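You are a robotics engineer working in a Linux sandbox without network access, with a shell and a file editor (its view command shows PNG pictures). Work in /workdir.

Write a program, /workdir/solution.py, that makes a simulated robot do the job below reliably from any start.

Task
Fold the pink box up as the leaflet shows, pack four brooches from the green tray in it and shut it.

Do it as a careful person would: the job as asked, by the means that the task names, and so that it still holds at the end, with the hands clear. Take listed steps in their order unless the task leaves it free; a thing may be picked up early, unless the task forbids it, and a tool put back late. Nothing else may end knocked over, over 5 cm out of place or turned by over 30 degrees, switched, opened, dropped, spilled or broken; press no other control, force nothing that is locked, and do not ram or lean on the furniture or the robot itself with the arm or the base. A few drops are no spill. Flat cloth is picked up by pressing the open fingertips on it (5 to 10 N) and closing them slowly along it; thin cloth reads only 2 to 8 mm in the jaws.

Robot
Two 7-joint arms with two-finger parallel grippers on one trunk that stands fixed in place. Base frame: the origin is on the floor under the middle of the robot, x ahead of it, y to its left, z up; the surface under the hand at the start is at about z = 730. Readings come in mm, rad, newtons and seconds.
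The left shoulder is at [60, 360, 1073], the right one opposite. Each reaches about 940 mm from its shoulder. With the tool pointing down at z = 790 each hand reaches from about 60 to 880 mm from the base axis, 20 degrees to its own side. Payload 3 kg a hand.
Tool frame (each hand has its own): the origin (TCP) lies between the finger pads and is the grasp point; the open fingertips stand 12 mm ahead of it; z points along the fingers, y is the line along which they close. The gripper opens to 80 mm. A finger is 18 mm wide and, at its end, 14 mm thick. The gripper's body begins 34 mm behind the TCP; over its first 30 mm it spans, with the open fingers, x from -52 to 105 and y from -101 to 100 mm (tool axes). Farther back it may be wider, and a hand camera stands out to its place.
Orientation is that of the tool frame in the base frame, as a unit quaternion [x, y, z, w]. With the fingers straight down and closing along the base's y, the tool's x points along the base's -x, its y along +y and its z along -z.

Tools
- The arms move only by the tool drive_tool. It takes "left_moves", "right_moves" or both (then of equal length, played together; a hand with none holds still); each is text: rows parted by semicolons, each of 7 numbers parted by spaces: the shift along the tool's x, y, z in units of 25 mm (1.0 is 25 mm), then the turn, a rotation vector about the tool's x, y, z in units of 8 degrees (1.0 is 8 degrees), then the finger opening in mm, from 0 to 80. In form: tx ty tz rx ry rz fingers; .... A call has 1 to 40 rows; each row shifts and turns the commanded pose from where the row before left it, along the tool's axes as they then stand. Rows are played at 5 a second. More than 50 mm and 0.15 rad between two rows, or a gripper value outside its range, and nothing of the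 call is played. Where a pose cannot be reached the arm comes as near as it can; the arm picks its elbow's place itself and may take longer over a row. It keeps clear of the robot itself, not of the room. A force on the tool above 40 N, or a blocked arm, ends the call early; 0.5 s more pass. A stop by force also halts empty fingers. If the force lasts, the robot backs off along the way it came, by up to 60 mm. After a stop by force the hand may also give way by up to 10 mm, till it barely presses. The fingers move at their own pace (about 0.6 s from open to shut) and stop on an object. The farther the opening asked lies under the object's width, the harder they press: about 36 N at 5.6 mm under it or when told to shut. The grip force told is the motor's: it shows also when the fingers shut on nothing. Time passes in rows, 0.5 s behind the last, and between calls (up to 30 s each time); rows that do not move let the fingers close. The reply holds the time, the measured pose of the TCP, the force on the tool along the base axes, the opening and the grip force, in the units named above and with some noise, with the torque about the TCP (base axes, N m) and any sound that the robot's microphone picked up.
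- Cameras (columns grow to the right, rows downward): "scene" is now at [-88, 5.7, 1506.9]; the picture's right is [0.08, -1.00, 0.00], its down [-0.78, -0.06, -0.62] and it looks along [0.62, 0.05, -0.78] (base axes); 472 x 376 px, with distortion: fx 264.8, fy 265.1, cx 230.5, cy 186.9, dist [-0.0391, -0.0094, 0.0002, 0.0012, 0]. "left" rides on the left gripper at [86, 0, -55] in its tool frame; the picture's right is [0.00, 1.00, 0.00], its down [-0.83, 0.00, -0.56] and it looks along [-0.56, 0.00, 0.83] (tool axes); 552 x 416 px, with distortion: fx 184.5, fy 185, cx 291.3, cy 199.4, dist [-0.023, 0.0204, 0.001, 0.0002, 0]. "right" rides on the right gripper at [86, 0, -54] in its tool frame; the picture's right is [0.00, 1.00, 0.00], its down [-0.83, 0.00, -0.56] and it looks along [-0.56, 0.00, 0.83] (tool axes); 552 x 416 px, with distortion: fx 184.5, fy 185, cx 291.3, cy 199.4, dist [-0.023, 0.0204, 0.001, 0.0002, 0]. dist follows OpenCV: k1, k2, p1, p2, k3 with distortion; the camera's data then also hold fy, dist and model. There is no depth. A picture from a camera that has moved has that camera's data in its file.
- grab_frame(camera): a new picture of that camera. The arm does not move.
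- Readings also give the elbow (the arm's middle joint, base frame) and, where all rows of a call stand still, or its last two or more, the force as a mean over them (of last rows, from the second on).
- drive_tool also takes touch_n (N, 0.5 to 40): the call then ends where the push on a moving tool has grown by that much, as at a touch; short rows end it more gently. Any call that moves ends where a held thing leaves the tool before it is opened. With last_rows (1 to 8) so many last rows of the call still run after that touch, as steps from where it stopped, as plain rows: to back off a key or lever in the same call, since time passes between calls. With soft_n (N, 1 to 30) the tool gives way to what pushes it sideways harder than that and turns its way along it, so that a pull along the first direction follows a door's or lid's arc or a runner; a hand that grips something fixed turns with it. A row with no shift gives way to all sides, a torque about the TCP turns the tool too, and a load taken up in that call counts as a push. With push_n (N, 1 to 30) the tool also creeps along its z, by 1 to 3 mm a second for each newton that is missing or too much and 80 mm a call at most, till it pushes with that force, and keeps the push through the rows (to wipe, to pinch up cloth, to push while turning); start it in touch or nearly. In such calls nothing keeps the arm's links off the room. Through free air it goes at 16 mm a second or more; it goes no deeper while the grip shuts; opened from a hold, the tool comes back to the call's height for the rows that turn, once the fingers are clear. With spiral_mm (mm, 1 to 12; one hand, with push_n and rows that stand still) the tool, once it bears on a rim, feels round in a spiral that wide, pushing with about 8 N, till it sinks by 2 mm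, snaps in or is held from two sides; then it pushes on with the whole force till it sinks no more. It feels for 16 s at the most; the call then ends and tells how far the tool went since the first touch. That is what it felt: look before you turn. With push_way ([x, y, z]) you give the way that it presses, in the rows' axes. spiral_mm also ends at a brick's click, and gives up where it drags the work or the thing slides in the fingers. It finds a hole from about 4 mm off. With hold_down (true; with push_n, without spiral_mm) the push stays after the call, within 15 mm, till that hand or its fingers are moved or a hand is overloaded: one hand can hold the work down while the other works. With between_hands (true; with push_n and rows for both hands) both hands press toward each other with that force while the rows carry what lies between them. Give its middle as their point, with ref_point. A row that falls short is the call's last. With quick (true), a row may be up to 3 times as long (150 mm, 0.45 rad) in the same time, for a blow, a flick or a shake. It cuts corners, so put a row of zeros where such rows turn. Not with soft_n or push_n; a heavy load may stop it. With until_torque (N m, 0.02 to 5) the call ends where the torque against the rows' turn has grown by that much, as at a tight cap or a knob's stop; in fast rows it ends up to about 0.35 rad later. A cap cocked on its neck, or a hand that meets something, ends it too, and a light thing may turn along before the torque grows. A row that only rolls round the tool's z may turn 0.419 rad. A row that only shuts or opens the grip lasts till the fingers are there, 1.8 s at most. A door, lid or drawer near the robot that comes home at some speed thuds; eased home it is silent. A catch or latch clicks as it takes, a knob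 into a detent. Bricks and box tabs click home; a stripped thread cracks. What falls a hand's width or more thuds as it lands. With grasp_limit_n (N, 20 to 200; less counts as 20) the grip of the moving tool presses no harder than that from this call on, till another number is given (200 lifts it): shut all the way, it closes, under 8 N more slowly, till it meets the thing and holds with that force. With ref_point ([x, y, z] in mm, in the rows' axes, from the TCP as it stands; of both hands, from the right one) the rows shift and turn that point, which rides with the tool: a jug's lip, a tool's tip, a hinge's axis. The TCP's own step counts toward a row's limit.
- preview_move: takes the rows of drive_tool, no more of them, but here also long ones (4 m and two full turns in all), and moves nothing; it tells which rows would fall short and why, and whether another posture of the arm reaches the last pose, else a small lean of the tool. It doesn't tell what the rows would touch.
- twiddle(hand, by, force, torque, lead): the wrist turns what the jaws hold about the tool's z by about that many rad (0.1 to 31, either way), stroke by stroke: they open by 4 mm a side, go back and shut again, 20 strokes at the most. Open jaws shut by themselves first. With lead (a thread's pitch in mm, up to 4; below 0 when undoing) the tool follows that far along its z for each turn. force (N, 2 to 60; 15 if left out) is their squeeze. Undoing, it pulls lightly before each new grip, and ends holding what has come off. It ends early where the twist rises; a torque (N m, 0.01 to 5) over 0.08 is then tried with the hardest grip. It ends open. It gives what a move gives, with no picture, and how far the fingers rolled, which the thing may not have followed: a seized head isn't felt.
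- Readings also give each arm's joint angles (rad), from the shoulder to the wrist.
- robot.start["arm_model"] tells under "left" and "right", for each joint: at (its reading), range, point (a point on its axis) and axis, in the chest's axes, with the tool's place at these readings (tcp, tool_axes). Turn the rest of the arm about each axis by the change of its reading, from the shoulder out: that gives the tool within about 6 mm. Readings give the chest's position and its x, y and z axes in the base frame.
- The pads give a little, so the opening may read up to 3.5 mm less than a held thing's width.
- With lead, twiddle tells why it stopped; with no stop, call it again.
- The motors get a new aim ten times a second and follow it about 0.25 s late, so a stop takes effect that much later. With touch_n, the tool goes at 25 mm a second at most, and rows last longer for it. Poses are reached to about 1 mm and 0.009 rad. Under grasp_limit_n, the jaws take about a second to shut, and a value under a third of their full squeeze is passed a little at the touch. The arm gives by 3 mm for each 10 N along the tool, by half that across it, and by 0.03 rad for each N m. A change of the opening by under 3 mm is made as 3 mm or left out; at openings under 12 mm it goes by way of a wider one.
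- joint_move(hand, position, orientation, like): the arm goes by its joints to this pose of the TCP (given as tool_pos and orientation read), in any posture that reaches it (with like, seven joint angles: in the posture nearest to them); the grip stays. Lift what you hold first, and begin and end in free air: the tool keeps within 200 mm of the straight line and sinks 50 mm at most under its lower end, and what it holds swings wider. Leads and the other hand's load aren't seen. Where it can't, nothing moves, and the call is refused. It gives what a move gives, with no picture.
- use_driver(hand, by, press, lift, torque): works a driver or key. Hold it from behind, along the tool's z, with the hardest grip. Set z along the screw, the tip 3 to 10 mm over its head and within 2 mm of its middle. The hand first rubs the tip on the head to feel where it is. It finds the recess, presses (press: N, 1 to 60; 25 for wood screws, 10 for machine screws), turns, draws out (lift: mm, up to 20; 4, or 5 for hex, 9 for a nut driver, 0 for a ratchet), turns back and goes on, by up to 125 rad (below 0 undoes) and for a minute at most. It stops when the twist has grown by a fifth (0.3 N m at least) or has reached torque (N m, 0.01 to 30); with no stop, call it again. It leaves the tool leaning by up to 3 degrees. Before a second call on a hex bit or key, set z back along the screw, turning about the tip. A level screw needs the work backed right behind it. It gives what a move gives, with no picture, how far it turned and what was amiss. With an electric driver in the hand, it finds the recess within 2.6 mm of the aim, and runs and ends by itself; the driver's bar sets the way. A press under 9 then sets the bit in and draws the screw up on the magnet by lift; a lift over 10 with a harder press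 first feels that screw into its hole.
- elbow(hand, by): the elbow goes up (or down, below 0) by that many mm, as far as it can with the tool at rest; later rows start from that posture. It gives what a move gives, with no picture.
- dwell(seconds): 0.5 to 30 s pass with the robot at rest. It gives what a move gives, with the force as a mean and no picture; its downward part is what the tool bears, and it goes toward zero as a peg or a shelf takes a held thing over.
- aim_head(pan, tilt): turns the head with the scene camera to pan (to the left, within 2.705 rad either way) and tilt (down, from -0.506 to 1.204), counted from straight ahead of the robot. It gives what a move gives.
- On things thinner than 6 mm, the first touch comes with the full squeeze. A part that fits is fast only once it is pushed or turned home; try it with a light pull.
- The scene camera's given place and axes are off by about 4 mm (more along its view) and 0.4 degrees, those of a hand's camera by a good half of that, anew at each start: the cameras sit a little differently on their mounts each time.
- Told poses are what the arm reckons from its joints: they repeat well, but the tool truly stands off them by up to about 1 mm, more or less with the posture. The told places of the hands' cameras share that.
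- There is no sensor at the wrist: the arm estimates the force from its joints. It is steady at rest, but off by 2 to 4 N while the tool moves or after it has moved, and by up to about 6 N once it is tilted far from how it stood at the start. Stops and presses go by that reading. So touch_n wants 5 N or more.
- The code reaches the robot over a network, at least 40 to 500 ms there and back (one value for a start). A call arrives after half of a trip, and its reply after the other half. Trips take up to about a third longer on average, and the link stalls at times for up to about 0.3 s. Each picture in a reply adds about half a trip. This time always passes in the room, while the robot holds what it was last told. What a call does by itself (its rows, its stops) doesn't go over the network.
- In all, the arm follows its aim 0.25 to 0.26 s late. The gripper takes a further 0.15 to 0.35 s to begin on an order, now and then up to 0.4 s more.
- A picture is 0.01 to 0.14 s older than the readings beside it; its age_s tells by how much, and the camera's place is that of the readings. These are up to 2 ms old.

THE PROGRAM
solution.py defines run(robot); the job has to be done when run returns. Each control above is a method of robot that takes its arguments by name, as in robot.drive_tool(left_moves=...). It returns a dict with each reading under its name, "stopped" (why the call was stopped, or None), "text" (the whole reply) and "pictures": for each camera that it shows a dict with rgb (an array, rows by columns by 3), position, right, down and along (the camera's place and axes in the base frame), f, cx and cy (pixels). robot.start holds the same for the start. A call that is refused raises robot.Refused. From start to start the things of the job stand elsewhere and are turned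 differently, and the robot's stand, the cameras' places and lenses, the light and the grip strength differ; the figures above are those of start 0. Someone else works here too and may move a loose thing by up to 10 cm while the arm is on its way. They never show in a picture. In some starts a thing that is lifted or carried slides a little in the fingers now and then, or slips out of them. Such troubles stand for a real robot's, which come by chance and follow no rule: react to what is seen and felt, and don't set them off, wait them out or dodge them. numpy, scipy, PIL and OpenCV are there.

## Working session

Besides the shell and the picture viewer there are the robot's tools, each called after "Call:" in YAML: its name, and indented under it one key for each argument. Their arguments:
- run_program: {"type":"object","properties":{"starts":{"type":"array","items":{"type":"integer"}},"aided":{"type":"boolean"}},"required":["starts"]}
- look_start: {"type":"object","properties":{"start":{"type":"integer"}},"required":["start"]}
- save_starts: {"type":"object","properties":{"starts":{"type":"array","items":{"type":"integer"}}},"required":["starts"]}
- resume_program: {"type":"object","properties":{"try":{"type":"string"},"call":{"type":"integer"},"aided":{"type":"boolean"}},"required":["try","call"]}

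Start 0 reads:
t: 0.0
left_tool_pos: [608.4, 227.9, 1031.9]
left_orientation: [0.0, 1.0, 0.0, 0.0]
left_contact_force: [0.0, 0.0, 0.0]
left_moment: [0.0, 0.0, 0.0]
left_opening: 80.0
left_grip_force: 0.0
left_joint angles: [0.148, 0.087, 0.091, 2.065, -0.009, 0.99, 0.243]
left_elbow: [167.0, 337.0, 1381.1]
right_tool_pos: [627.4, -174.0, 1024.4]
right_orientation: [0.001, 1.0, 0.0, -0.001]
right_contact_force: [0.0, 0.0, 0.0]
right_moment: [0.0, 0.0, 0.0]
right_opening: 80.0
right_grip_force: 0.1
right_joint angles: [0.222, 0.19, 0.101, 1.946, -0.021, 1.007, 0.333]
right_elbow: [194.9, -321.2, 1367.9]
chest position: [0.2, 0.0, 1073.2]
chest axes: [[1.0, 0.0, 0.0], [0.0, 1.0, 0.0], [0.0, 0.0, 1.0]]
head pan, tilt: [0.075, 0.902]
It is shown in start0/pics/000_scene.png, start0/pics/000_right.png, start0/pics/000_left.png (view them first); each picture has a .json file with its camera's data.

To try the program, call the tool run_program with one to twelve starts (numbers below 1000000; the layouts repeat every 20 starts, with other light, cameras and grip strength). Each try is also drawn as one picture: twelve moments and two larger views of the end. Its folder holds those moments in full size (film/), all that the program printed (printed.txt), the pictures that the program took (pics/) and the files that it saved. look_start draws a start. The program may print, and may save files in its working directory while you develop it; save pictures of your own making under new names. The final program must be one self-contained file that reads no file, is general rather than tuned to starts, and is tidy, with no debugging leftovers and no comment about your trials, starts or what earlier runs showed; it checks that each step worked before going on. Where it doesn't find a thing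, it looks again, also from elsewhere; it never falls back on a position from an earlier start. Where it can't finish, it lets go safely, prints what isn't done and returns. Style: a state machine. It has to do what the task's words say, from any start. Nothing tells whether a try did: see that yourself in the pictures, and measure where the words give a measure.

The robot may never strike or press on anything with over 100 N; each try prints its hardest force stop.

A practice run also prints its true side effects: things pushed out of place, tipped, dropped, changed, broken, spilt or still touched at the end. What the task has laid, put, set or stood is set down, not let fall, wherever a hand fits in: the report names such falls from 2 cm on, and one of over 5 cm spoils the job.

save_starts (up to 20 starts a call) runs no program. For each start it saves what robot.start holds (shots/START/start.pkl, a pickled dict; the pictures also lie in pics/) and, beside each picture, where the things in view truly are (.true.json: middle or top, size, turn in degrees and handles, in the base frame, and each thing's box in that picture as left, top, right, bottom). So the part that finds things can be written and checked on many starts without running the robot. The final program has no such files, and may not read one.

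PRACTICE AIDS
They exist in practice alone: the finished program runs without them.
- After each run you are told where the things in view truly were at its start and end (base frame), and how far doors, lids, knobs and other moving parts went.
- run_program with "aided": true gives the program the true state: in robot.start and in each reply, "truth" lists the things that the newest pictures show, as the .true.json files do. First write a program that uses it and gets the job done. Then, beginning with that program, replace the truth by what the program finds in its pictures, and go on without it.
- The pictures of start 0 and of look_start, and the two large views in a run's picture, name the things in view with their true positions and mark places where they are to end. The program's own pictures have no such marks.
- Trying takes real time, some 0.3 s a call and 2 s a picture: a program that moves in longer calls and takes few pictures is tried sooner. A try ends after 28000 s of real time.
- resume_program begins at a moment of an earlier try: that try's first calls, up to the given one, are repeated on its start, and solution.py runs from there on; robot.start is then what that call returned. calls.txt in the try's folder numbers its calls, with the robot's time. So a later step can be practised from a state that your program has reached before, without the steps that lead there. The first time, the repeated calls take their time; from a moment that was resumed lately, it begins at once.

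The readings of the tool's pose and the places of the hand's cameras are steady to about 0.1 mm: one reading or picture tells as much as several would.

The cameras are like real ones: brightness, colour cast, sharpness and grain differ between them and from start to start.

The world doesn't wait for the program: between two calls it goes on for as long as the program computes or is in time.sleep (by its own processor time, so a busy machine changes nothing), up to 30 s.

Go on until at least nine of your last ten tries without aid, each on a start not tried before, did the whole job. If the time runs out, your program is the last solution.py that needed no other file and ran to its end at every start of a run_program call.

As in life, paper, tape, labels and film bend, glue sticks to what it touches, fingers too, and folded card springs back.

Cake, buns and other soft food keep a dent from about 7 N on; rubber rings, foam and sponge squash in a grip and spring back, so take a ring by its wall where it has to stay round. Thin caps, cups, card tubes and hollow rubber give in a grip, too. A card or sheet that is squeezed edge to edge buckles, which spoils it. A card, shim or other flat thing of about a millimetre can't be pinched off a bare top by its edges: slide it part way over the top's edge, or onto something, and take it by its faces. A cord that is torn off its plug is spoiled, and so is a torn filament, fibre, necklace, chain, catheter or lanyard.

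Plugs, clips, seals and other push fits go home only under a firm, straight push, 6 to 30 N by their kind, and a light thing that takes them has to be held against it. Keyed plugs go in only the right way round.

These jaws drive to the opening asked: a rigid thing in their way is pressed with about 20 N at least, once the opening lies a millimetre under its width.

```bash
cd /workdir; ls -laR . | head -50; cat start0/pics/*.json; nproc; free -g; python3 -c "import cv2, scipy, numpy; print(cv2.__version__, scipy.__version__, numpy.__version__)"; pip list 2>/dev/null
```

```text
.:
total 16
drwxr-xr-x  4 agent agent 4096 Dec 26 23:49 .
drwxr-xr-x 22 root  root  4096 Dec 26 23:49 ..
drwxr-xr-x  2 agent agent 4096 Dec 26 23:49 pics
drwxr-xr-x  3 agent agent 4096 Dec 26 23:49 start0

./pics:
total 8
drwxr-xr-x 2 agent agent 4096 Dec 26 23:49 .
drwxr-xr-x 4 agent agent 4096 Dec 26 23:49 ..

./start0:
total 12
drwxr-xr-x 3 agent agent 4096 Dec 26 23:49 .
drwxr-xr-x 4 agent agent 4096 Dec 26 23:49 ..
drwxr-xr-x 2 agent agent 4096 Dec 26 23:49 pics

./start0/pics:
total 840
drwxr-xr-x 2 agent agent   4096 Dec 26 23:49 .
drwxr-xr-x 3 agent agent   4096 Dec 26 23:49 ..
-rw-r--r-- 1 agent agent    271 Jan  1  1970 000_left.json
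-rw-r--r-- 1 agent agent 303790 Jan  1  1970 000_left.png
-rw-r--r-- 1 agent agent    270 Jan  1  1970 000_right.json
-rw-r--r-- 1 agent agent 277480 Jan  1  1970 000_right.png
-rw-r--r-- 1 agent agent    273 Jan  1  1970 000_scene.json
-rw-r--r-- 1 agent agent 250635 Jan  1  1970 000_scene.png
{"position": [522.8, 227.4, 1085.8], "right": [0.0016, 1.0, -0.0005], "down": [0.8276, -0.0011, 0.5614], "along": [0.5614, -0.0013, -0.8276], "f": 184.5, "cx": 291.3, "cy": 199.4, "fy": 185.0, "dist": [-0.023, 0.0204, 0.001, 0.0002, 0], "model": "radial", "age_s": 0.096}{"position": [540.9, -173.8, 1078.0], "right": [0.003, 1.0, 0.0001], "down": [0.8279, -0.0025, 0.5609], "along": [0.5609, -0.0015, -0.8279], "f": 184.5, "cx": 291.3, "cy": 199.4, "fy": 185.0, "dist": [-0.023, 0.0204, 0.001, 0.0002, 0], "model": "radial", "age_s": 0.101}{"position": [-88.0, 5.7, 1506.9], "right": [0.0754, -0.9972, 0.0], "down": [-0.7826, -0.0592, -0.6197], "along": [0.6179, 0.0467, -0.7849], "f": 264.8, "cx": 230.5, "cy": 186.9, "fy": 265.1, "dist": [-0.0391, -0.0094, 0.0002, 0.0012, 0], "model": "radial", "age_s": 0.093}2
               total        used        free      shared  buff/cache   available
Mem:               3           0           3           0           0           3
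Swap:              0           0           0
4.12.0 1.16.1 2.3.5
```

View /workdir/start0/pics/000_scene.png

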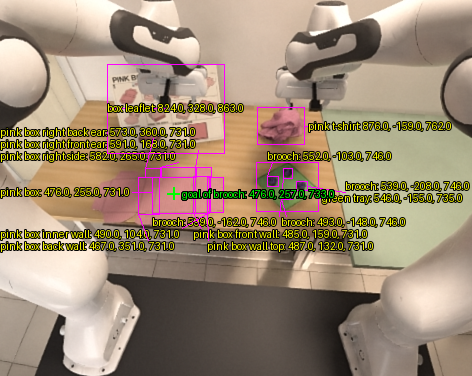

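View /workdir/start0/pics/000_right.png

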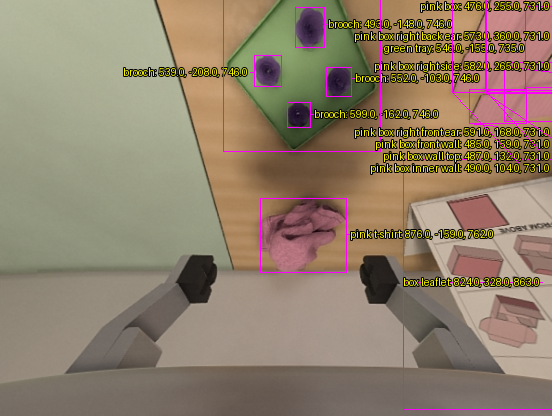

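View /workdir/start0/pics/000_left.png

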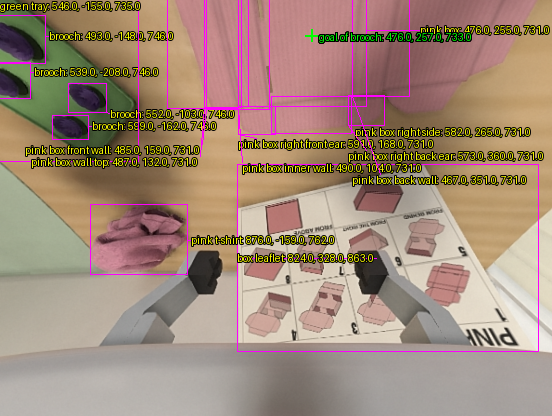

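Call:
save_starts:
  starts: [0,1,2,3,4,5,6,7,8,9,10,11,12,13,14,15,16,17,18,19]

```text
shots/0: start.pkl, pics/000_scene.true.json, pics/000_right.true.json, pics/000_left.true.json
shots/1: start.pkl, pics/000_scene.true.json, pics/000_right.true.json, pics/000_left.true.json
shots/2: start.pkl, pics/000_scene.true.json, pics/000_right.true.json, pics/000_left.true.json
shots/3: start.pkl, pics/000_scene.true.json, pics/000_right.true.json, pics/000_left.true.json
shots/4: start.pkl, pics/000_scene.true.json, pics/000_right.true.json, pics/000_left.true.json
shots/5: start.pkl, pics/000_scene.true.json, pics/000_right.true.json, pics/000_left.true.json
shots/6: start.pkl, pics/000_scene.true.json, pics/000_right.true.json, pics/000_left.true.json
shots/7: start.pkl, pics/000_scene.true.json, pics/000_right.true.json, pics/000_left.true.json
shots/8: start.pkl, pics/000_scene.true.json, pics/000_right.true.json, pics/000_left.true.json
shots/9: start.pkl, pics/000_scene.true.json, pics/000_right.true.json, pics/000_left.true.json
shots/10: start.pkl, pics/000_scene.true.json, pics/000_right.true.json, pics/000_left.true.json
shots/11: start.pkl, pics/000_scene.true.json, pics/000_right.true.json, pics/000_left.true.json
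shots/12: start.pkl, pics/000_scene.true.json, pics/000_right.true.json, pics/000_left.true.json
shots/13: start.pkl, pics/000_scene.true.json, pics/000_right.true.json, pics/000_left.true.json
shots/14: start.pkl, pics/000_scene.true.json, pics/000_right.true.json, pics/000_left.true.json
shots/15: start.pkl, pics/000_scene.true.json, pics/000_right.true.json, pics/000_left.true.json
shots/16: start.pkl, pics/000_scene.true.json, pics/000_right.true.json, pics/000_left.true.json
shots/17: start.pkl, pics/000_scene.true.json, pics/000_right.true.json, pics/000_left.true.json
shots/18: start.pkl, pics/000_scene.true.json, pics/000_right.true.json, pics/000_left.true.json
shots/19: start.pkl, pics/000_scene.true.json, pics/000_right.true.json, pics/000_left.true.json
```

```bash
cd /workdir; ls shots/0 shots/0/pics; python3 -c "
import json
for c in ['scene','left']:
    d=json.load(open('shots/0/pics/000_%s.true.json'%c))
    for x in (d if isinstance(d,list) else d.items()): print(x)
import pickle
s=pickle.load(open('shots/0/start.pkl','rb'))
for k,v in s.items():
    if k!='pictures': print(k,v)
print({k:{kk:(vv if kk!='rgb' else vv.shape) for kk,vv in v.items()} for k,v in s['pictures'].items()})
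"
```

```text
shots/0:
pics
start.pkl

shots/0/pics:
000_left.json
000_left.png
000_left.true.json
000_right.json
000_right.png
000_right.true.json
000_scene.json
000_scene.png
000_scene.true.json
('time_s', 0.0)
('things', [{'name': 'pink box', 'centre': [476.0, 255.0, 731.0], 'size': [163.0, 143.0, 3.0], 'yaw': 5.0, 'tilt': 0, 'foot_top_z': [730.0, 733.0], 'box': [152, 177, 195, 213]}, {'name': 'brooch', 'centre': [493.0, -148.0, 746.0], 'size': [37.0, 37.0, 24.0], 'yaw': 128.0, 'tilt': 0, 'foot_top_z': [734.0, 758.0], 'box': [281, 190, 292, 199]}, {'name': 'pink box inside', 'top': [476.0, 257.0, 733.0], 'size': [136.0, 106.0], 'yaw': 5.0}, {'name': 'brooch', 'centre': [552.0, -103.0, 746.0], 'size': [37.0, 37.0, 24.0], 'yaw': -152.0, 'tilt': 0, 'foot_top_z': [734.0, 758.0], 'box': [267, 176, 278, 186]}, {'name': 'brooch', 'centre': [539.0, -208.0, 746.0], 'size': [37.0, 37.0, 24.0], 'yaw': 168.0, 'tilt': 0, 'foot_top_z': [734.0, 758.0], 'box': [296, 181, 307, 190]}, {'name': 'brooch', 'centre': [599.0, -162.0, 746.0], 'size': [37.0, 37.0, 24.0], 'yaw': -112.0, 'tilt': 0, 'foot_top_z': [734.0, 758.0], 'box': [283, 168, 292, 178]}, {'name': 'pink box right side', 'centre': [582.0, 265.0, 731.0], 'moves': 'turns', 'axis': [0.09, -1.0, 0.0], 'pivot': [557.0, 263.0, 731.0], 'now': -0.0, 'shut_open': [90.0, 0.0], 'box': [160, 167, 196, 177]}, {'name': 'green tray', 'centre': [546.0, -155.0, 735.0], 'size': [170.0, 170.0, 10.0], 'yaw': -52.0, 'tilt': 0, 'foot_top_z': [730.0, 740.0], 'box': [256, 162, 318, 211]}, {'name': 'pink box right front ear', 'centre': [591.0, 168.0, 731.0], 'handles': [[588.0, 145.0, 731.0]], 'moves': 'turns', 'axis': [-1.0, -0.09, 0.0], 'pivot': [589.0, 197.0, 731.0], 'now': -0.0, 'shut_open': [90.0, 0.0], 'box': [195, 167, 211, 176]}, {'name': 'box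 leaflet', 'centre': [824.0, 328.0, 863.0], 'size': [420.0, 193.0, 265.0], 'yaw': -75.0, 'tilt': 0, 'foot_top_z': [730.0, 995.0], 'box': [107, 64, 224, 153]}, {'name': 'pink box right back ear', 'centre': [573.0, 360.0, 731.0], 'handles': [[567.0, 381.0, 731.0]], 'moves': 'turns', 'axis': [1.0, 0.09, 0.0], 'pivot': [576.0, 333.0, 731.0], 'now': 0.0, 'shut_open': [90.0, 0.0], 'box': [145, 168, 161, 177]}, {'name': 'pink box front wall', 'centre': [485.0, 159.0, 731.0], 'moves': 'turns', 'axis': [-1.0, -0.09, 0.0], 'pivot': [483.0, 184.0, 731.0], 'now': -0.0, 'shut_open': [90.0, 0.0], 'box': [193, 176, 209, 213]}, {'name': 'pink box wall top', 'centre': [487.0, 132.0, 731.0], 'moves': 'turns', 'axis': [-1.0, -0.09, 0.0], 'pivot': [487.0, 135.0, 731.0], 'now': -0.0, 'shut_open': [90.0, 0.0], 'box': [207, 177, 210, 212]}, {'name': 'pink box inner wall', 'centre': [490.0, 104.0, 731.0], 'handles': [[491.0, 88.0, 731.0]], 'moves': 'turns', 'axis': [-1.0, -0.09, 0.0], 'pivot': [488.0, 128.0, 731.0], 'now': -0.0, 'shut_open': [90.0, 0.0], 'box': [209, 177, 223, 212]}, {'name': 'pink box back wall', 'centre': [467.0, 351.0, 731.0], 'moves': 'turns', 'axis': [1.0, 0.09, 0.0], 'pivot': [470.0, 327.0, 731.0], 'now': -0.0, 'shut_open': [90.0, 0.0], 'box': [138, 177, 159, 214]}, {'name': 'pink t-shirt', 'centre': [876.0, -159.0, 762.0], 'corners': [[777.0, -115.0, 732.0], [947.0, -259.0, 734.0], [977.0, -210.0, 734.0], [829.0, -42.0, 738.0]], 'top_z': 841.0, 'own_corners': [[955.0, -155.0, 731.0], [883.0, -163.0, 731.0], [827.0, -61.0, 731.0], [931.0, -236.0, 731.0]], 'lies_open': 0.21, 'neck': [792.0, -137.0, 735.0], 'box': [257, 107, 304, 144]}])
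('time_s', 0.0)
('things', [{'name': 'pink box', 'centre': [476.0, 255.0, 731.0], 'size': [163.0, 143.0, 3.0], 'yaw': 5.0, 'tilt': 0, 'foot_top_z': [730.0, 733.0], 'box': [248, -50, 366, 106]}, {'name': 'brooch', 'centre': [493.0, -148.0, 746.0], 'size': [37.0, 37.0, 24.0], 'yaw': 128.0, 'tilt': 0, 'foot_top_z': [734.0, 758.0], 'box': [-22, 15, 45, 63]}, {'name': 'pink box inside', 'top': [476.0, 257.0, 733.0], 'size': [136.0, 106.0], 'yaw': 5.0}, {'name': 'brooch', 'centre': [552.0, -103.0, 746.0], 'size': [37.0, 37.0, 24.0], 'yaw': -152.0, 'tilt': 0, 'foot_top_z': [734.0, 758.0], 'box': [68, 83, 106, 112]}, {'name': 'brooch', 'centre': [539.0, -208.0, 746.0], 'size': [37.0, 37.0, 24.0], 'yaw': 168.0, 'tilt': 0, 'foot_top_z': [734.0, 758.0], 'box': [-32, 62, 30, 98]}, {'name': 'brooch', 'centre': [599.0, -162.0, 746.0], 'size': [37.0, 37.0, 24.0], 'yaw': -112.0, 'tilt': 0, 'foot_top_z': [734.0, 758.0], 'box': [52, 115, 88, 139]}, {'name': 'pink box right side', 'centre': [582.0, 265.0, 731.0], 'moves': 'turns', 'axis': [0.09, -1.0, 0.0], 'pivot': [557.0, 263.0, 731.0], 'now': -0.0, 'shut_open': [90.0, 0.0], 'box': [271, 96, 351, 133]}, {'name': 'green tray', 'centre': [546.0, -155.0, 735.0], 'size': [170.0, 170.0, 10.0], 'yaw': -52.0, 'tilt': 0, 'foot_top_z': [730.0, 740.0], 'box': [-98, -60, 138, 161]}, {'name': 'pink box right front ear', 'centre': [591.0, 168.0, 731.0], 'handles': [[588.0, 145.0, 731.0]], 'moves': 'turns', 'axis': [-1.0, -0.09, 0.0], 'pivot': [589.0, 197.0, 731.0], 'now': -0.0, 'shut_open': [90.0, 0.0], 'box': [238, 106, 275, 134]}, {'name': 'box leaflet', 'centre': [824.0, 328.0, 863.0], 'size': [420.0, 193.0, 265.0], 'yaw': -75.0, 'tilt': 0, 'foot_top_z': [730.0, 995.0], 'box': [237, 164, 538, 351]}, {'name': 'pink box right back ear', 'centre': [573.0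, 360.0, 731.0], 'handles': [[567.0, 381.0, 731.0]], 'moves': 'turns', 'axis': [1.0, 0.09, 0.0], 'pivot': [576.0, 333.0, 731.0], 'now': 0.0, 'shut_open': [90.0, 0.0], 'box': [348, 95, 384, 125]}, {'name': 'pink box front wall', 'centre': [485.0, 159.0, 731.0], 'moves': 'turns', 'axis': [-1.0, -0.09, 0.0], 'pivot': [483.0, 184.0, 731.0], 'now': -0.0, 'shut_open': [90.0, 0.0], 'box': [206, -49, 269, 109]}, {'name': 'pink box wall top', 'centre': [487.0, 132.0, 731.0], 'moves': 'turns', 'axis': [-1.0, -0.09, 0.0], 'pivot': [487.0, 135.0, 731.0], 'now': -0.0, 'shut_open': [90.0, 0.0], 'box': [204, -37, 241, 107]}, {'name': 'pink box inner wall', 'centre': [490.0, 104.0, 731.0], 'handles': [[491.0, 88.0, 731.0]], 'moves': 'turns', 'axis': [-1.0, -0.09, 0.0], 'pivot': [488.0, 128.0, 731.0], 'now': -0.0, 'shut_open': [90.0, 0.0], 'box': [167, -40, 238, 108]}, {'name': 'pink box back wall', 'centre': [467.0, 351.0, 731.0], 'moves': 'turns', 'axis': [1.0, 0.09, 0.0], 'pivot': [470.0, 327.0, 731.0], 'now': -0.0, 'shut_open': [90.0, 0.0], 'box': [352, -53, 409, 96]}, {'name': 'pink t-shirt', 'centre': [876.0, -159.0, 762.0], 'corners': [[777.0, -115.0, 732.0], [947.0, -259.0, 734.0], [977.0, -210.0, 734.0], [829.0, -42.0, 738.0]], 'top_z': 841.0, 'own_corners': [[955.0, -155.0, 731.0], [883.0, -163.0, 731.0], [827.0, -61.0, 731.0], [931.0, -236.0, 731.0]], 'lies_open': 0.21, 'neck': [792.0, -137.0, 735.0], 'box': [90, 204, 187, 274]}])
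stopped None
text t: 0.0
left_tool_pos: [608.4, 227.9, 1031.9]
left_orientation: [0.0, 1.0, 0.0, 0.0]
left_contact_force: [0.0, 0.0, 0.0]
left_moment: [0.0, 0.0, 0.0]
left_opening: 80.0
left_grip_force: 0.0
left_joint angles: [0.148, 0.087, 0.091, 2.065, -0.009, 0.99, 0.243]
left_elbow: [167.0, 337.0, 1381.1]
right_tool_pos: [627.4, -174.0, 1024.4]
right_orientation: [0.001, 1.0, 0.0, -0.001]
right_contact_force: [0.0, 0.0, 0.0]
right_moment: [0.0, 0.0, 0.0]
right_opening: 80.0
right_grip_force: 0.1
right_joint angles: [0.222, 0.19, 0.101, 1.946, -0.021, 1.007, 0.333]
right_elbow: [194.9, -321.2, 1367.9]
chest position: [0.2, 0.0, 1073.2]
chest axes: [[1.0, 0.0, 0.0], [0.0, 1.0, 0.0], [0.0, 0.0, 1.0]]
head pan, tilt: [0.075, 0.902]
t 0.0
left_tool_pos [608.4, 227.9, 1031.9]
left_orientation [0.0, 1.0, 0.0, 0.0]
left_contact_force [0.0, 0.0, 0.0]
left_moment [0.0, 0.0, 0.0]
left_opening 80.0
left_grip_force 0.0
left_joint angles [0.148, 0.087, 0.091, 2.065, -0.009, 0.99, 0.243]
left_elbow [167.0, 337.0, 1381.1]
right_tool_pos [627.4, -174.0, 1024.4]
right_orientation [0.001, 1.0, 0.0, -0.001]
right_contact_force [0.0, 0.0, 0.0]
right_moment [0.0, 0.0, 0.0]
right_opening 80.0
right_grip_force 0.1
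right_joint angles [0.222, 0.19, 0.101, 1.946, -0.021, 1.007, 0.333]
right_elbow [194.9, -321.2, 1367.9]
chest position [0.2, 0.0, 1073.2]
chest axes [[1.0, 0.0, 0.0], [0.0, 1.0, 0.0], [0.0, 0.0, 1.0]]
head pan, tilt [0.075, 0.902]
arm_model {'left': {'at': [0.148, 0.08762, 0.09023, 2.0642, -0.00925, 0.9903, 0.24312], 'range': [[-2.86234, 2.86234], [-1.72788, 1.72788], [-2.86234, 2.86234], [0.10472, 3.03687], [-2.86234, 2.86234], [-0.57596, 3.12414], [-3.64774, 2.07694]], 'point': [[60.0, 360.0, 0.0], [60.0, 360.0, 0.0], [87.3, 355.9, 314.8], [167.2, 336.5, 307.6], [522.9, 249.1, 165.9], [522.9, 249.1, 165.9], [608.3, 228.0, 58.9]], 'axis': [[0.0, 0.0, -1.0], [0.1474, 0.9891, 0.0], [-0.0865, 0.0129, -0.9962], [0.2356, 0.9718, -0.0079], [-0.8115, 0.2012, 0.5486], [0.2405, 0.9706, -0.0001], [0.0003, 0.0001, 1.0]], 'slides': [False, False, False, False, False, False, False], 'tcp': [608.3, 228.0, -41.1], 'tool_axes': [[-1.0, -0.0002, 0.0003], [-0.0002, 1.0, -0.0001], [-0.0003, -0.0001, -1.0]]}, 'right': {'at': [0.22096, 0.19094, 0.10071, 1.94604, -0.02182, 1.00636, 0.33283], 'range': [[-2.86234, 2.86234], [-1.72788, 1.72788], [-2.86234, 2.86234], [0.10472, 3.03687], [-2.86234, 2.86234], [-0.57596, 3.12414], [-3.64774, 2.07694]], 'point': [[60.0, -360.0, 0.0], [60.0, -360.0, 0.0], [118.5, -346.9, 310.3], [195.3, -321.1, 294.7], [544.3, -202.8, 158.7], [544.3, -202.8, 158.7], [627.4, -174.1, 51.6]], 'axis': [[0.0, 0.0, 1.0], [-0.2192, 0.9757, 0.0], [0.1852, 0.0416, 0.9818], [-0.3144, 0.9491, 0.0191], [0.7984, 0.2752, -0.5356], [-0.3255, 0.9456, 0.0007], [-0.001, 0.0004, -1.0]], 'slides': [False, False, False, False, False, False, False], 'tcp': [627.3, -174.1, -48.4], 'tool_axes': [[-1.0, 0.0014, 0.001], [0.0014, 1.0, 0.0004], [-0.001, 0.0004, -1.0]]}}
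{'scene': {'position': array([ -88. ,    5.7, 1506.9]), 'right': array([ 0.0754, -0.9972,  0.    ]), 'down': array([-0.7826, -0.0592, -0.6197]), 'along': array([ 0.6179,  0.0467, -0.7849]), 'f': 264.8, 'cx': 230.5, 'cy': 186.9, 'fy': 265.1, 'dist': array([-0.0391, -0.0094,  0.0002,  0.0012,  0.    ]), 'model': 'radial', 'age_s': 0.093, 'rgb': (376, 472, 3)}, 'right': {'position': array([ 540.9, -173.8, 1078. ]), 'right': array([3.e-03, 1.e+00, 1.e-04]), 'down': array([ 0.8279, -0.0025,  0.5609]), 'along': array([ 0.5609, -0.0015, -0.8279]), 'f': 184.5, 'cx': 291.3, 'cy': 199.4, 'fy': 185.0, 'dist': array([-0.023 ,  0.0204,  0.001 ,  0.0002,  0.    ]), 'model': 'radial', 'age_s': 0.101, 'rgb': (416, 552, 3)}, 'left': {'position': array([ 522.8,  227.4, 1085.8]), 'right': array([ 1.6e-03,  1.0e+00, -5.0e-04]), 'down': array([ 0.8276, -0.0011,  0.5614]), 'along': array([ 0.5614, -0.0013, -0.8276]), 'f': 184.5, 'cx': 291.3, 'cy': 199.4, 'fy': 185.0, 'dist': array([-0.023 ,  0.0204,  0.001 ,  0.0002,  0.    ]), 'model': 'radial', 'age_s': 0.096, 'rgb': (416, 552, 3)}}
```

```bash
cd /workdir; mkdir -p w; python3 -c "
import cv2, numpy as np
for k in range(2):
    ims=[cv2.imread('shots/%d/pics/000_scene.png'%i)[20:300] for i in range(k*10,k*10+10)]
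    ims+= [np.zeros_like(ims[0])]*2
    cv2.imwrite('w/all%d.png'%k,np.vstack([np.hstack(ims[r*3:r*3+3]) for r in range(4)]))
im=cv2.imread('shots/0/pics/000_scene.png'); cv2.imwrite('w/s0.png',cv2.resize(im,None,fx=3,fy=3,interpolation=cv2.INTER_CUBIC))
"
```

```text
(no output)
```

View /workdir/w/all0.png

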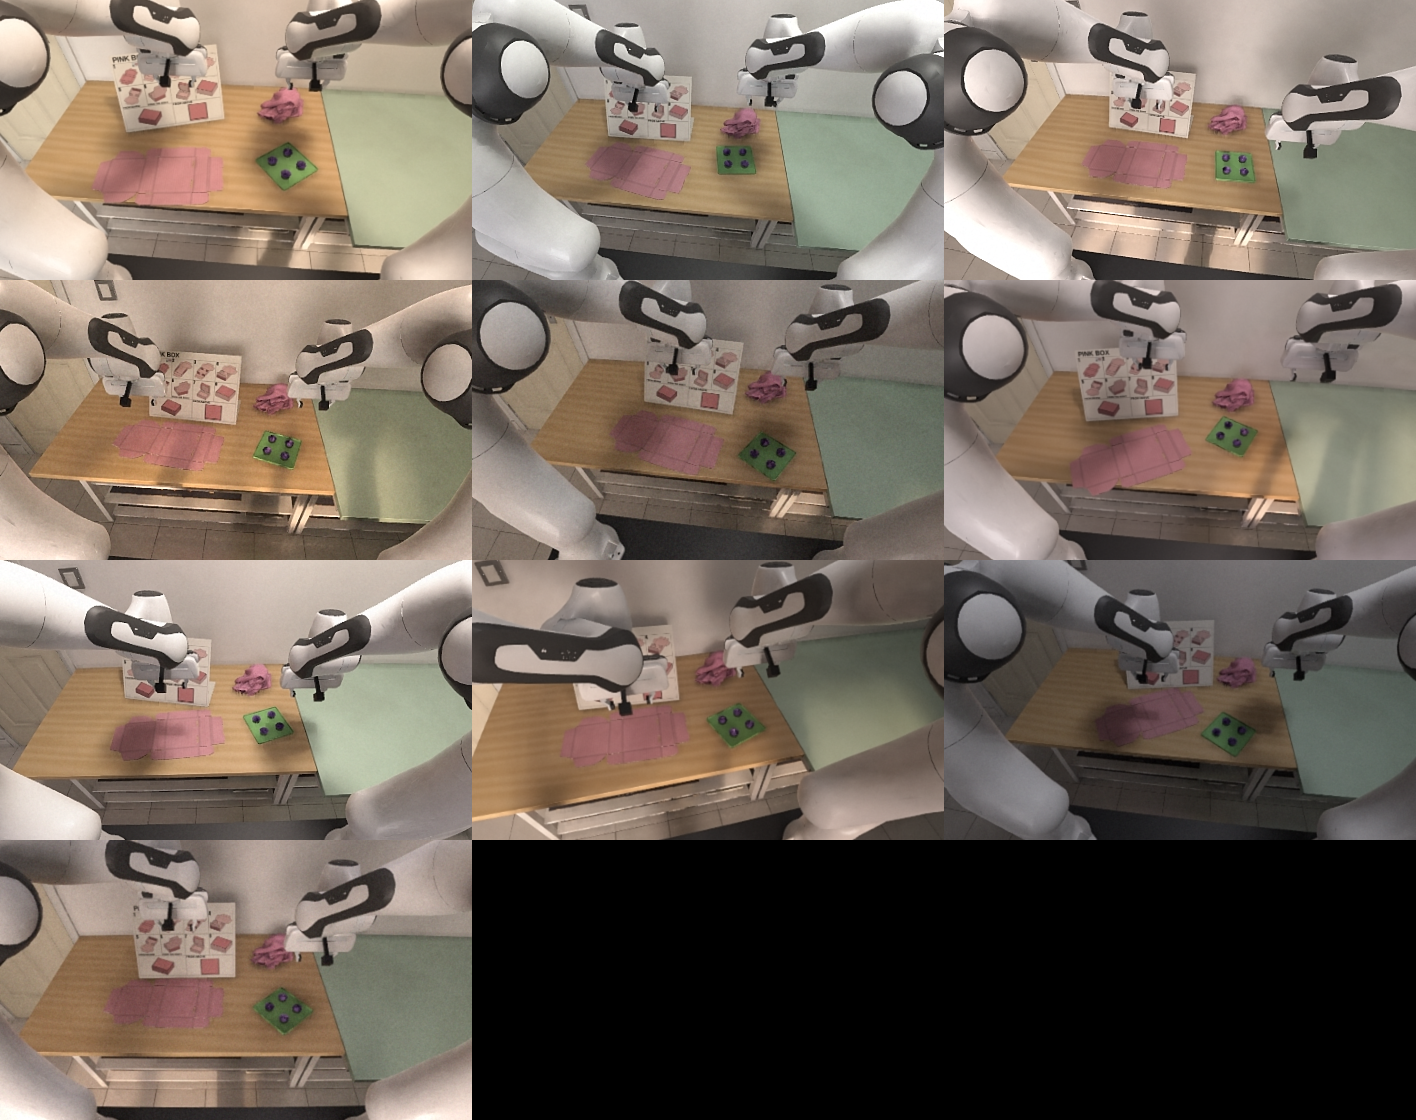

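View /workdir/w/all1.png

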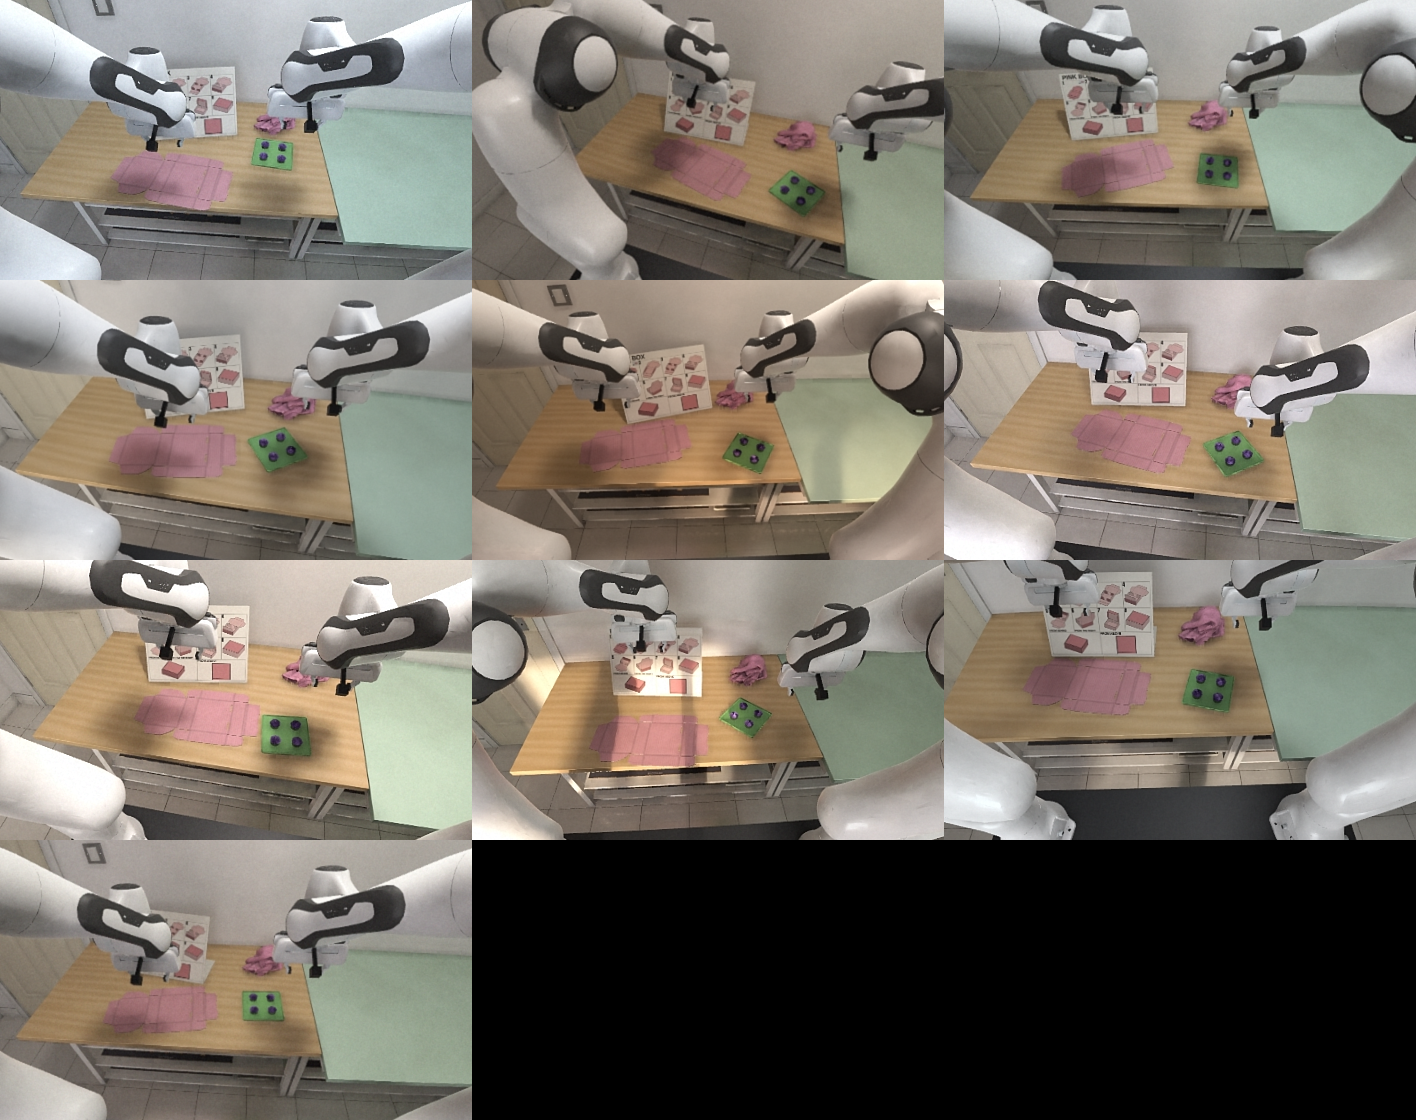

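```bash
cd /workdir; python3 -c "
import json,pickle
import numpy as np
names=set()
for i in range(20):
    T={}
    for c in ['scene','left','right']:
        d=json.load(open('shots/%d/pics/000_%s.true.json'%(i,c)))
        for x in d['things']:
            if x['name']!='brooch': T[x['name']]=x
            else: T.setdefault('b',{})[tuple(x['centre'])]=x
            names.add(x['name'])
    s=pickle.load(open('shots/%d/start.pkl'%i,'rb'))
    b=T['pink box']; t=T['green tray']; l=T['box leaflet']
    print(i,b['centre'],b['size'],b['yaw'],'tray',t['centre'][:2],t['yaw'],'leaf',l['centre'],l['yaw'],len(T['b']),list(T['b'].values())[0]['size'], 'sh',s['chest position'], s['arm_model']['left']['point'][0])
print(names)
"
```

```text
0 [476.0, 255.0, 731.0] [163.0, 143.0, 3.0] 5.0 tray [546.0, -155.0] -52.0 leaf [824.0, 328.0, 863.0] -75.0 4 [37.0, 37.0, 24.0] sh [0.2, 0.0, 1073.2] [60.0, 360.0, 0.0]
1 [528.0, 312.0, 731.0] [163.0, 143.0, 3.0] -12.0 tray [631.0, -73.0] 6.0 leaf [823.0, 365.0, 863.0] -89.0 4 [37.0, 37.0, 24.0] sh [-0.0, -0.0, 1073.0] [60.0, 360.0, 0.0]Traceback (most recent call last):
  File "<string>", line 14, in <module>
    b=T['pink box']; t=T['green tray']; l=T['box leaflet']
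                                          ~^^^^^^^^^^^^^^^
KeyError: 'box leaflet'
```

```bash
cd /workdir; python3 -c "
import json,pickle
import numpy as np
names=set()
for i in range(20):
    T={}
    for c in ['scene','left','right']:
        d=json.load(open('shots/%d/pics/000_%s.true.json'%(i,c)))
        for x in d['things']:
            if x['name']!='brooch': T[x['name']]=x
            else: T.setdefault('b',{})[tuple(x['centre'])]=x
            names.add(x['name'])
    s=pickle.load(open('shots/%d/start.pkl'%i,'rb'))
    b=T['pink box']; t=T['green tray']; l=T.get('box leaflet',{'centre':0,'yaw':0})
    print(i,b['centre'],b['size'],b['yaw'],'tray',t['centre'][:2],t['yaw'],'leaf',l['centre'],l['yaw'],len(T['b']),list(T['b'].values())[0]['size'], np.round(s['left_tool_pos']), np.round(s['right_tool_pos']))
print(names)
"
```

```text
0 [476.0, 255.0, 731.0] [163.0, 143.0, 3.0] 5.0 tray [546.0, -155.0] -52.0 leaf [824.0, 328.0, 863.0] -75.0 4 [37.0, 37.0, 24.0] [ 608.  228. 1032.] [ 627. -174. 1024.]
1 [528.0, 312.0, 731.0] [163.0, 143.0, 3.0] -12.0 tray [631.0, -73.0] 6.0 leaf [823.0, 365.0, 863.0] -89.0 4 [37.0, 37.0, 24.0] [ 602.  296. 1009.] [ 647. -140. 1035.]
2 [592.0, 222.0, 731.0] [163.0, 143.0, 3.0] -2.0 tray [617.0, -170.0] -89.0 leaf 0 0 4 [37.0, 37.0, 24.0] [ 590.  202. 1042.] [ 475. -295. 1008.]
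3 [651.0, 265.0, 731.0] [163.0, 143.0, 3.0] -7.0 tray [647.0, -149.0] 161.0 leaf 0 0 4 [37.0, 37.0, 24.0] [597. 360. 992.] [ 643. -240.  974.]
4 [501.0, 179.0, 731.0] [163.0, 143.0, 3.0] -13.0 tray [476.0, -183.0] -125.0 leaf [799.0, 162.0, 863.0] -95.0 4 [37.0, 37.0, 24.0] [ 577.  160. 1026.] [ 565. -228. 1018.]
5 [504.0, 180.0, 731.0] [163.0, 143.0, 3.0] 26.0 tray [624.0, -175.0] 151.0 leaf [789.0, 286.0, 863.0] -81.0 4 [37.0, 37.0, 24.0] [ 611.  137. 1060.] [ 577. -347. 1071.]
6 [551.0, 183.0, 731.0] [163.0, 143.0, 3.0] 5.0 tray [585.0, -189.0] -161.0 leaf 0 0 4 [37.0, 37.0, 24.0] [ 515.  176. 1018.] [ 524. -288.  967.]
7 [579.0, 69.0, 731.0] [163.0, 143.0, 3.0] -2.0 tray [537.0, -295.0] -160.0 leaf 0 0 4 [37.0, 37.0, 24.0] [ 407.   54. 1051.] [ 481. -310. 1031.]Traceback (most recent call last):
  File "<string>", line 14, in <module>
    b=T['pink box']; t=T['green tray']; l=T.get('box leaflet',{'centre':0,'yaw':0})
                       ~^^^^^^^^^^^^^^
KeyError: 'green tray'
```

```bash
cd /workdir; python3 -c "
import json,pickle
import numpy as np
names=set()
for i in range(20):
    T={}
    for c in ['scene','left','right']:
        d=json.load(open('shots/%d/pics/000_%s.true.json'%(i,c)))
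        for x in d['things']:
            if x['name']!='brooch': T[x['name']]=x
            else: T.setdefault('b',{})[tuple(x['centre'])]=x
            names.add(x['name'])
    s=pickle.load(open('shots/%d/start.pkl'%i,'rb'))
    N={'centre':[0,0],'yaw':0,'size':0}
    b=T.get('pink box',N); t=T.get('green tray',N); l=T.get('box leaflet',N)
    if i>7: print(i,b['centre'],b['size'],b['yaw'],'tray',t['centre'][:2],t['yaw'],'leaf',l['centre'],l['yaw'],len(T.get('b',[])), np.round(s['left_tool_pos']), np.round(s['right_tool_pos']))
print(names)
"
```

```text
8 [632.0, 150.0, 731.0] [163.0, 143.0, 3.0] 29.0 tray [0, 0] 0 leaf [0, 0] 0 4 [560. 173. 977.] [ 627. -307.  981.]
9 [585.0, 206.0, 731.0] [163.0, 143.0, 3.0] -2.0 tray [537.0, -203.0] -140.0 leaf [815.0, 190.0, 863.0] -89.0 4 [ 618.  167. 1050.] [ 540. -260.  991.]
10 [575.0, 221.0, 731.0] [163.0, 143.0, 3.0] -8.0 tray [0, 0] 0 leaf [0, 0] 0 4 [505. 245. 981.] [ 528. -156. 1055.]
11 [591.0, 211.0, 731.0] [163.0, 143.0, 3.0] -16.0 tray [579.0, -172.0] -120.0 leaf [879.0, 307.0, 863.0] -88.0 4 [ 620.  258. 1032.] [ 573. -278. 1002.]
12 [600.0, 212.0, 731.0] [163.0, 143.0, 3.0] 18.0 tray [572.0, -168.0] -97.0 leaf [0, 0] 0 4 [ 531.  171. 1067.] [ 616. -228.  998.]
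13 [552.0, 282.0, 731.0] [163.0, 143.0, 3.0] 9.0 tray [606.0, -44.0] -57.0 leaf [0, 0] 0 4 [463. 270. 978.] [ 545. -149. 1008.]
14 [668.0, 213.0, 731.0] [163.0, 143.0, 3.0] 11.0 tray [589.0, -213.0] -121.0 leaf [0, 0] 0 4 [ 565.  275. 1016.] [ 619. -229.  990.]
15 [595.0, 214.0, 731.0] [163.0, 143.0, 3.0] -11.0 tray [575.0, -134.0] 32.0 leaf [0, 0] 0 4 [ 554.  261. 1051.] [ 496. -193.  969.]
16 [560.0, 203.0, 731.0] [163.0, 143.0, 3.0] 2.0 tray [514.0, -74.0] 5.0 leaf [0, 0] 0 4 [ 489.  255. 1062.] [ 507. -166.  997.]
17 [526.0, 114.0, 731.0] [163.0, 143.0, 3.0] -5.0 tray [623.0, -234.0] 138.0 leaf [878.0, 152.0, 863.0] -95.0 4 [ 644.  134. 1066.] [ 510. -383.  970.]
18 [573.0, 254.0, 731.0] [163.0, 143.0, 3.0] -9.0 tray [532.0, -145.0] 75.0 leaf [817.0, 264.0, 863.0] -93.0 4 [ 619.  291. 1010.] [ 560. -246. 1000.]
19 [643.0, 283.0, 731.0] [163.0, 143.0, 3.0] 8.0 tray [0, 0] 0 leaf [0, 0] 0 4 [ 520.  292. 1000.] [ 526. -180. 1047.]
{'pink box left side', 'green tray', 'pink box', 'pink box right back ear', 'pink box right lid wing', 'pink box inner wall', 'pink box right side', 'pink box left front ear', 'box leaflet', 'pink box wall top', 'pink box right front ear', 'pink box back wall', 'pink box front wall', 'pink box left lid wing', 'pink box left back ear', 'pink t-shirt', 'brooch', 'pink box lid', 'pink box inside'}
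```

```bash
cd /workdir; python3 -c "
import json,pickle
seen=set()
for i in range(20):
    T={}
    for c in ['scene','left','right']:
        d=json.load(open('shots/%d/pics/000_%s.true.json'%(i,c)))
        for x in d['things']:
            T[x['name']]=x
    n=len([k for k in T if k.startswith('pink box')])
    print(i,n,end='; ')
    if i==9:
        print()
        for k,x in T.items():
            if k.startswith('pink box'): print({a:b for a,b in x.items() if a!='box'})
"
cat > lib0.py <<'EOF'
import numpy as np, cv2, pickle
from scipy.spatial.transform import Rotation as Rot
def Rz(a): return Rot.from_euler('z',a,degrees=True).as_matrix()
def Ry(a): return Rot.from_euler('y',a,degrees=True).as_matrix()
def Rx(a): return Rot.from_euler('x',a,degrees=True).as_matrix()
DOWN=np.diag([-1.,1,-1])
class Bot:
    def __init__(s,robot):
        s.r=robot; s.last=robot.start; s.open={h:robot.start[h+'_opening'] for h in('left','right')}
    def pose(s,h):
        return np.array(s.last[h+'_tool_pos'],float), Rot.from_quat(s.last[h+'_orientation']).as_matrix()
    def rows(s,h,wps,step=40.,turn=0.12):
        p,R=s.pose(h); out=[]
        for (q,Q,o) in wps:
            q=np.array(q,float)
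            rv=Rot.from_matrix(R.T@Q).as_rotvec()
            n=max(1,int(np.ceil(max(np.linalg.norm(q-p)/step,np.linalg.norm(rv)/turn))))
            d=(q-p)/n; dR=Rot.from_rotvec(rv/n).as_matrix()
            for i in range(n):
                out.append(list(R.T@d/25)+list(np.degrees(rv/n)/8)+[o]); R=R@dR
            p=q
        return out
    def go(s,h,wps,step=40.,turn=0.12,**kw):
        rows=s.rows(h,wps,step,turn)
        for i in range(0,len(rows),40):
            s.last=s.r.drive_tool(**{h+'_moves':'; '.join(' '.join('%.4f'%v for v in r) for r in rows[i:i+40])},**kw)
            if s.last['stopped']: break
        return s.last
EOF
cat > solution.py <<'EOF'
import sys; sys.path.insert(0,'/workdir')
EOF
cat lib0.py >> solution.py
cat >> solution.py <<'EOF'
def run(robot):
    b=Bot(robot)
    T={x['name']:x for x in robot.start['truth']}
    print(type(robot.start['truth']))
    c=np.array(T['pink box']['centre']); 
    r=b.go('left',[((600,280,1000),Ry(-20)@DOWN,80)]); print(r['text'], r.keys(), r['pictures'].keys())
    r=b.go('left',[((650,290,940),Rz(15)@Ry(-25)@DOWN,80)]); print(r['text'])
    r=robot.grab_frame(camera='left'); print(r['text'])
    r=b.go('left',[((650,290,840),Rz(15)@Ry(-25)@DOWN,80)]); print(r['text'])
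    r=robot.grab_frame(camera='left')
    r=b.go('left',[((c[0]+50,c[1]+40,950),Ry(25)@DOWN,80)]); print(r['text'])
    r=robot.grab_frame(camera='left')
    print(r['truth'])
    r=b.go('left',[((c[0]+30,c[1]-100,830),Ry(25)@DOWN,80)]); print(r['text'])
    r=robot.grab_frame(camera='left')
    r=b.go('left',[((c[0]+30,c[1]+200,830),Ry(25)@DOWN,80)]); print(r['text'])
    r=robot.grab_frame(camera='left')
    r=b.go('right',[((560,-150,850),DOWN,80)]); print(r['text'])
    r=robot.grab_frame(camera='right')
EOF
```

```text
0 9; 1 10; 2 11; 3 11; 4 10; 5 10; 6 11; 7 11; 8 12; 9 10; 
{'name': 'pink box', 'centre': [585.0, 206.0, 731.0], 'size': [163.0, 143.0, 3.0], 'yaw': -2.0, 'tilt': 0, 'foot_top_z': [730.0, 733.0]}
{'name': 'pink box inside', 'top': [585.0, 208.0, 733.0], 'size': [136.0, 106.0], 'yaw': -2.0}
{'name': 'pink box front wall', 'centre': [582.0, 110.0, 731.0], 'moves': 'turns', 'axis': [-1.0, 0.03, 0.0], 'pivot': [583.0, 135.0, 731.0], 'now': -0.0, 'shut_open': [90.0, 0.0]}
{'name': 'pink box right side', 'centre': [691.0, 203.0, 731.0], 'moves': 'turns', 'axis': [-0.03, -1.0, 0.0], 'pivot': [667.0, 204.0, 731.0], 'now': -0.0, 'shut_open': [90.0, 0.0]}
{'name': 'pink box right front ear', 'centre': [688.0, 106.0, 731.0], 'handles': [[684.0, 83.0, 731.0]], 'moves': 'turns', 'axis': [-1.0, 0.03, 0.0], 'pivot': [690.0, 135.0, 731.0], 'now': -0.0, 'shut_open': [90.0, 0.0]}
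{'name': 'pink box wall top', 'centre': [582.0, 82.0, 731.0], 'moves': 'turns', 'axis': [-1.0, 0.03, 0.0], 'pivot': [582.0, 86.0, 731.0], 'now': -0.0, 'shut_open': [90.0, 0.0]}
{'name': 'pink box inner wall', 'centre': [581.0, 55.0, 731.0], 'handles': [[581.0, 38.0, 731.0]], 'moves': 'turns', 'axis': [-1.0, 0.03, 0.0], 'pivot': [582.0, 79.0, 731.0], 'now': 0.0, 'shut_open': [90.0, 0.0]}
{'name': 'pink box back wall', 'centre': [588.0, 302.0, 731.0], 'moves': 'turns', 'axis': [1.0, -0.03, 0.0], 'pivot': [587.0, 278.0, 731.0], 'now': -0.0, 'shut_open': [90.0, 0.0]}
{'name': 'pink box left side', 'centre': [479.0, 209.0, 731.0], 'moves': 'turns', 'axis': [0.03, 1.0, 0.0], 'pivot': [504.0, 208.0, 731.0], 'now': -0.0, 'shut_open': [90.0, 0.0]}
{'name': 'pink box right back ear', 'centre': [694.0, 299.0, 731.0], 'handles': [[690.0, 320.0, 731.0]], 'moves': 'turns', 'axis': [1.0, -0.03, 0.0], 'pivot': [694.0, 271.0, 731.0], 'now': 0.0, 'shut_open': [90.0, 0.0]}
10 12; 11 10; 12 11; 13 11; 14 11; 15 11; 16 11; 17 10; 18 10; 19 12; 
```

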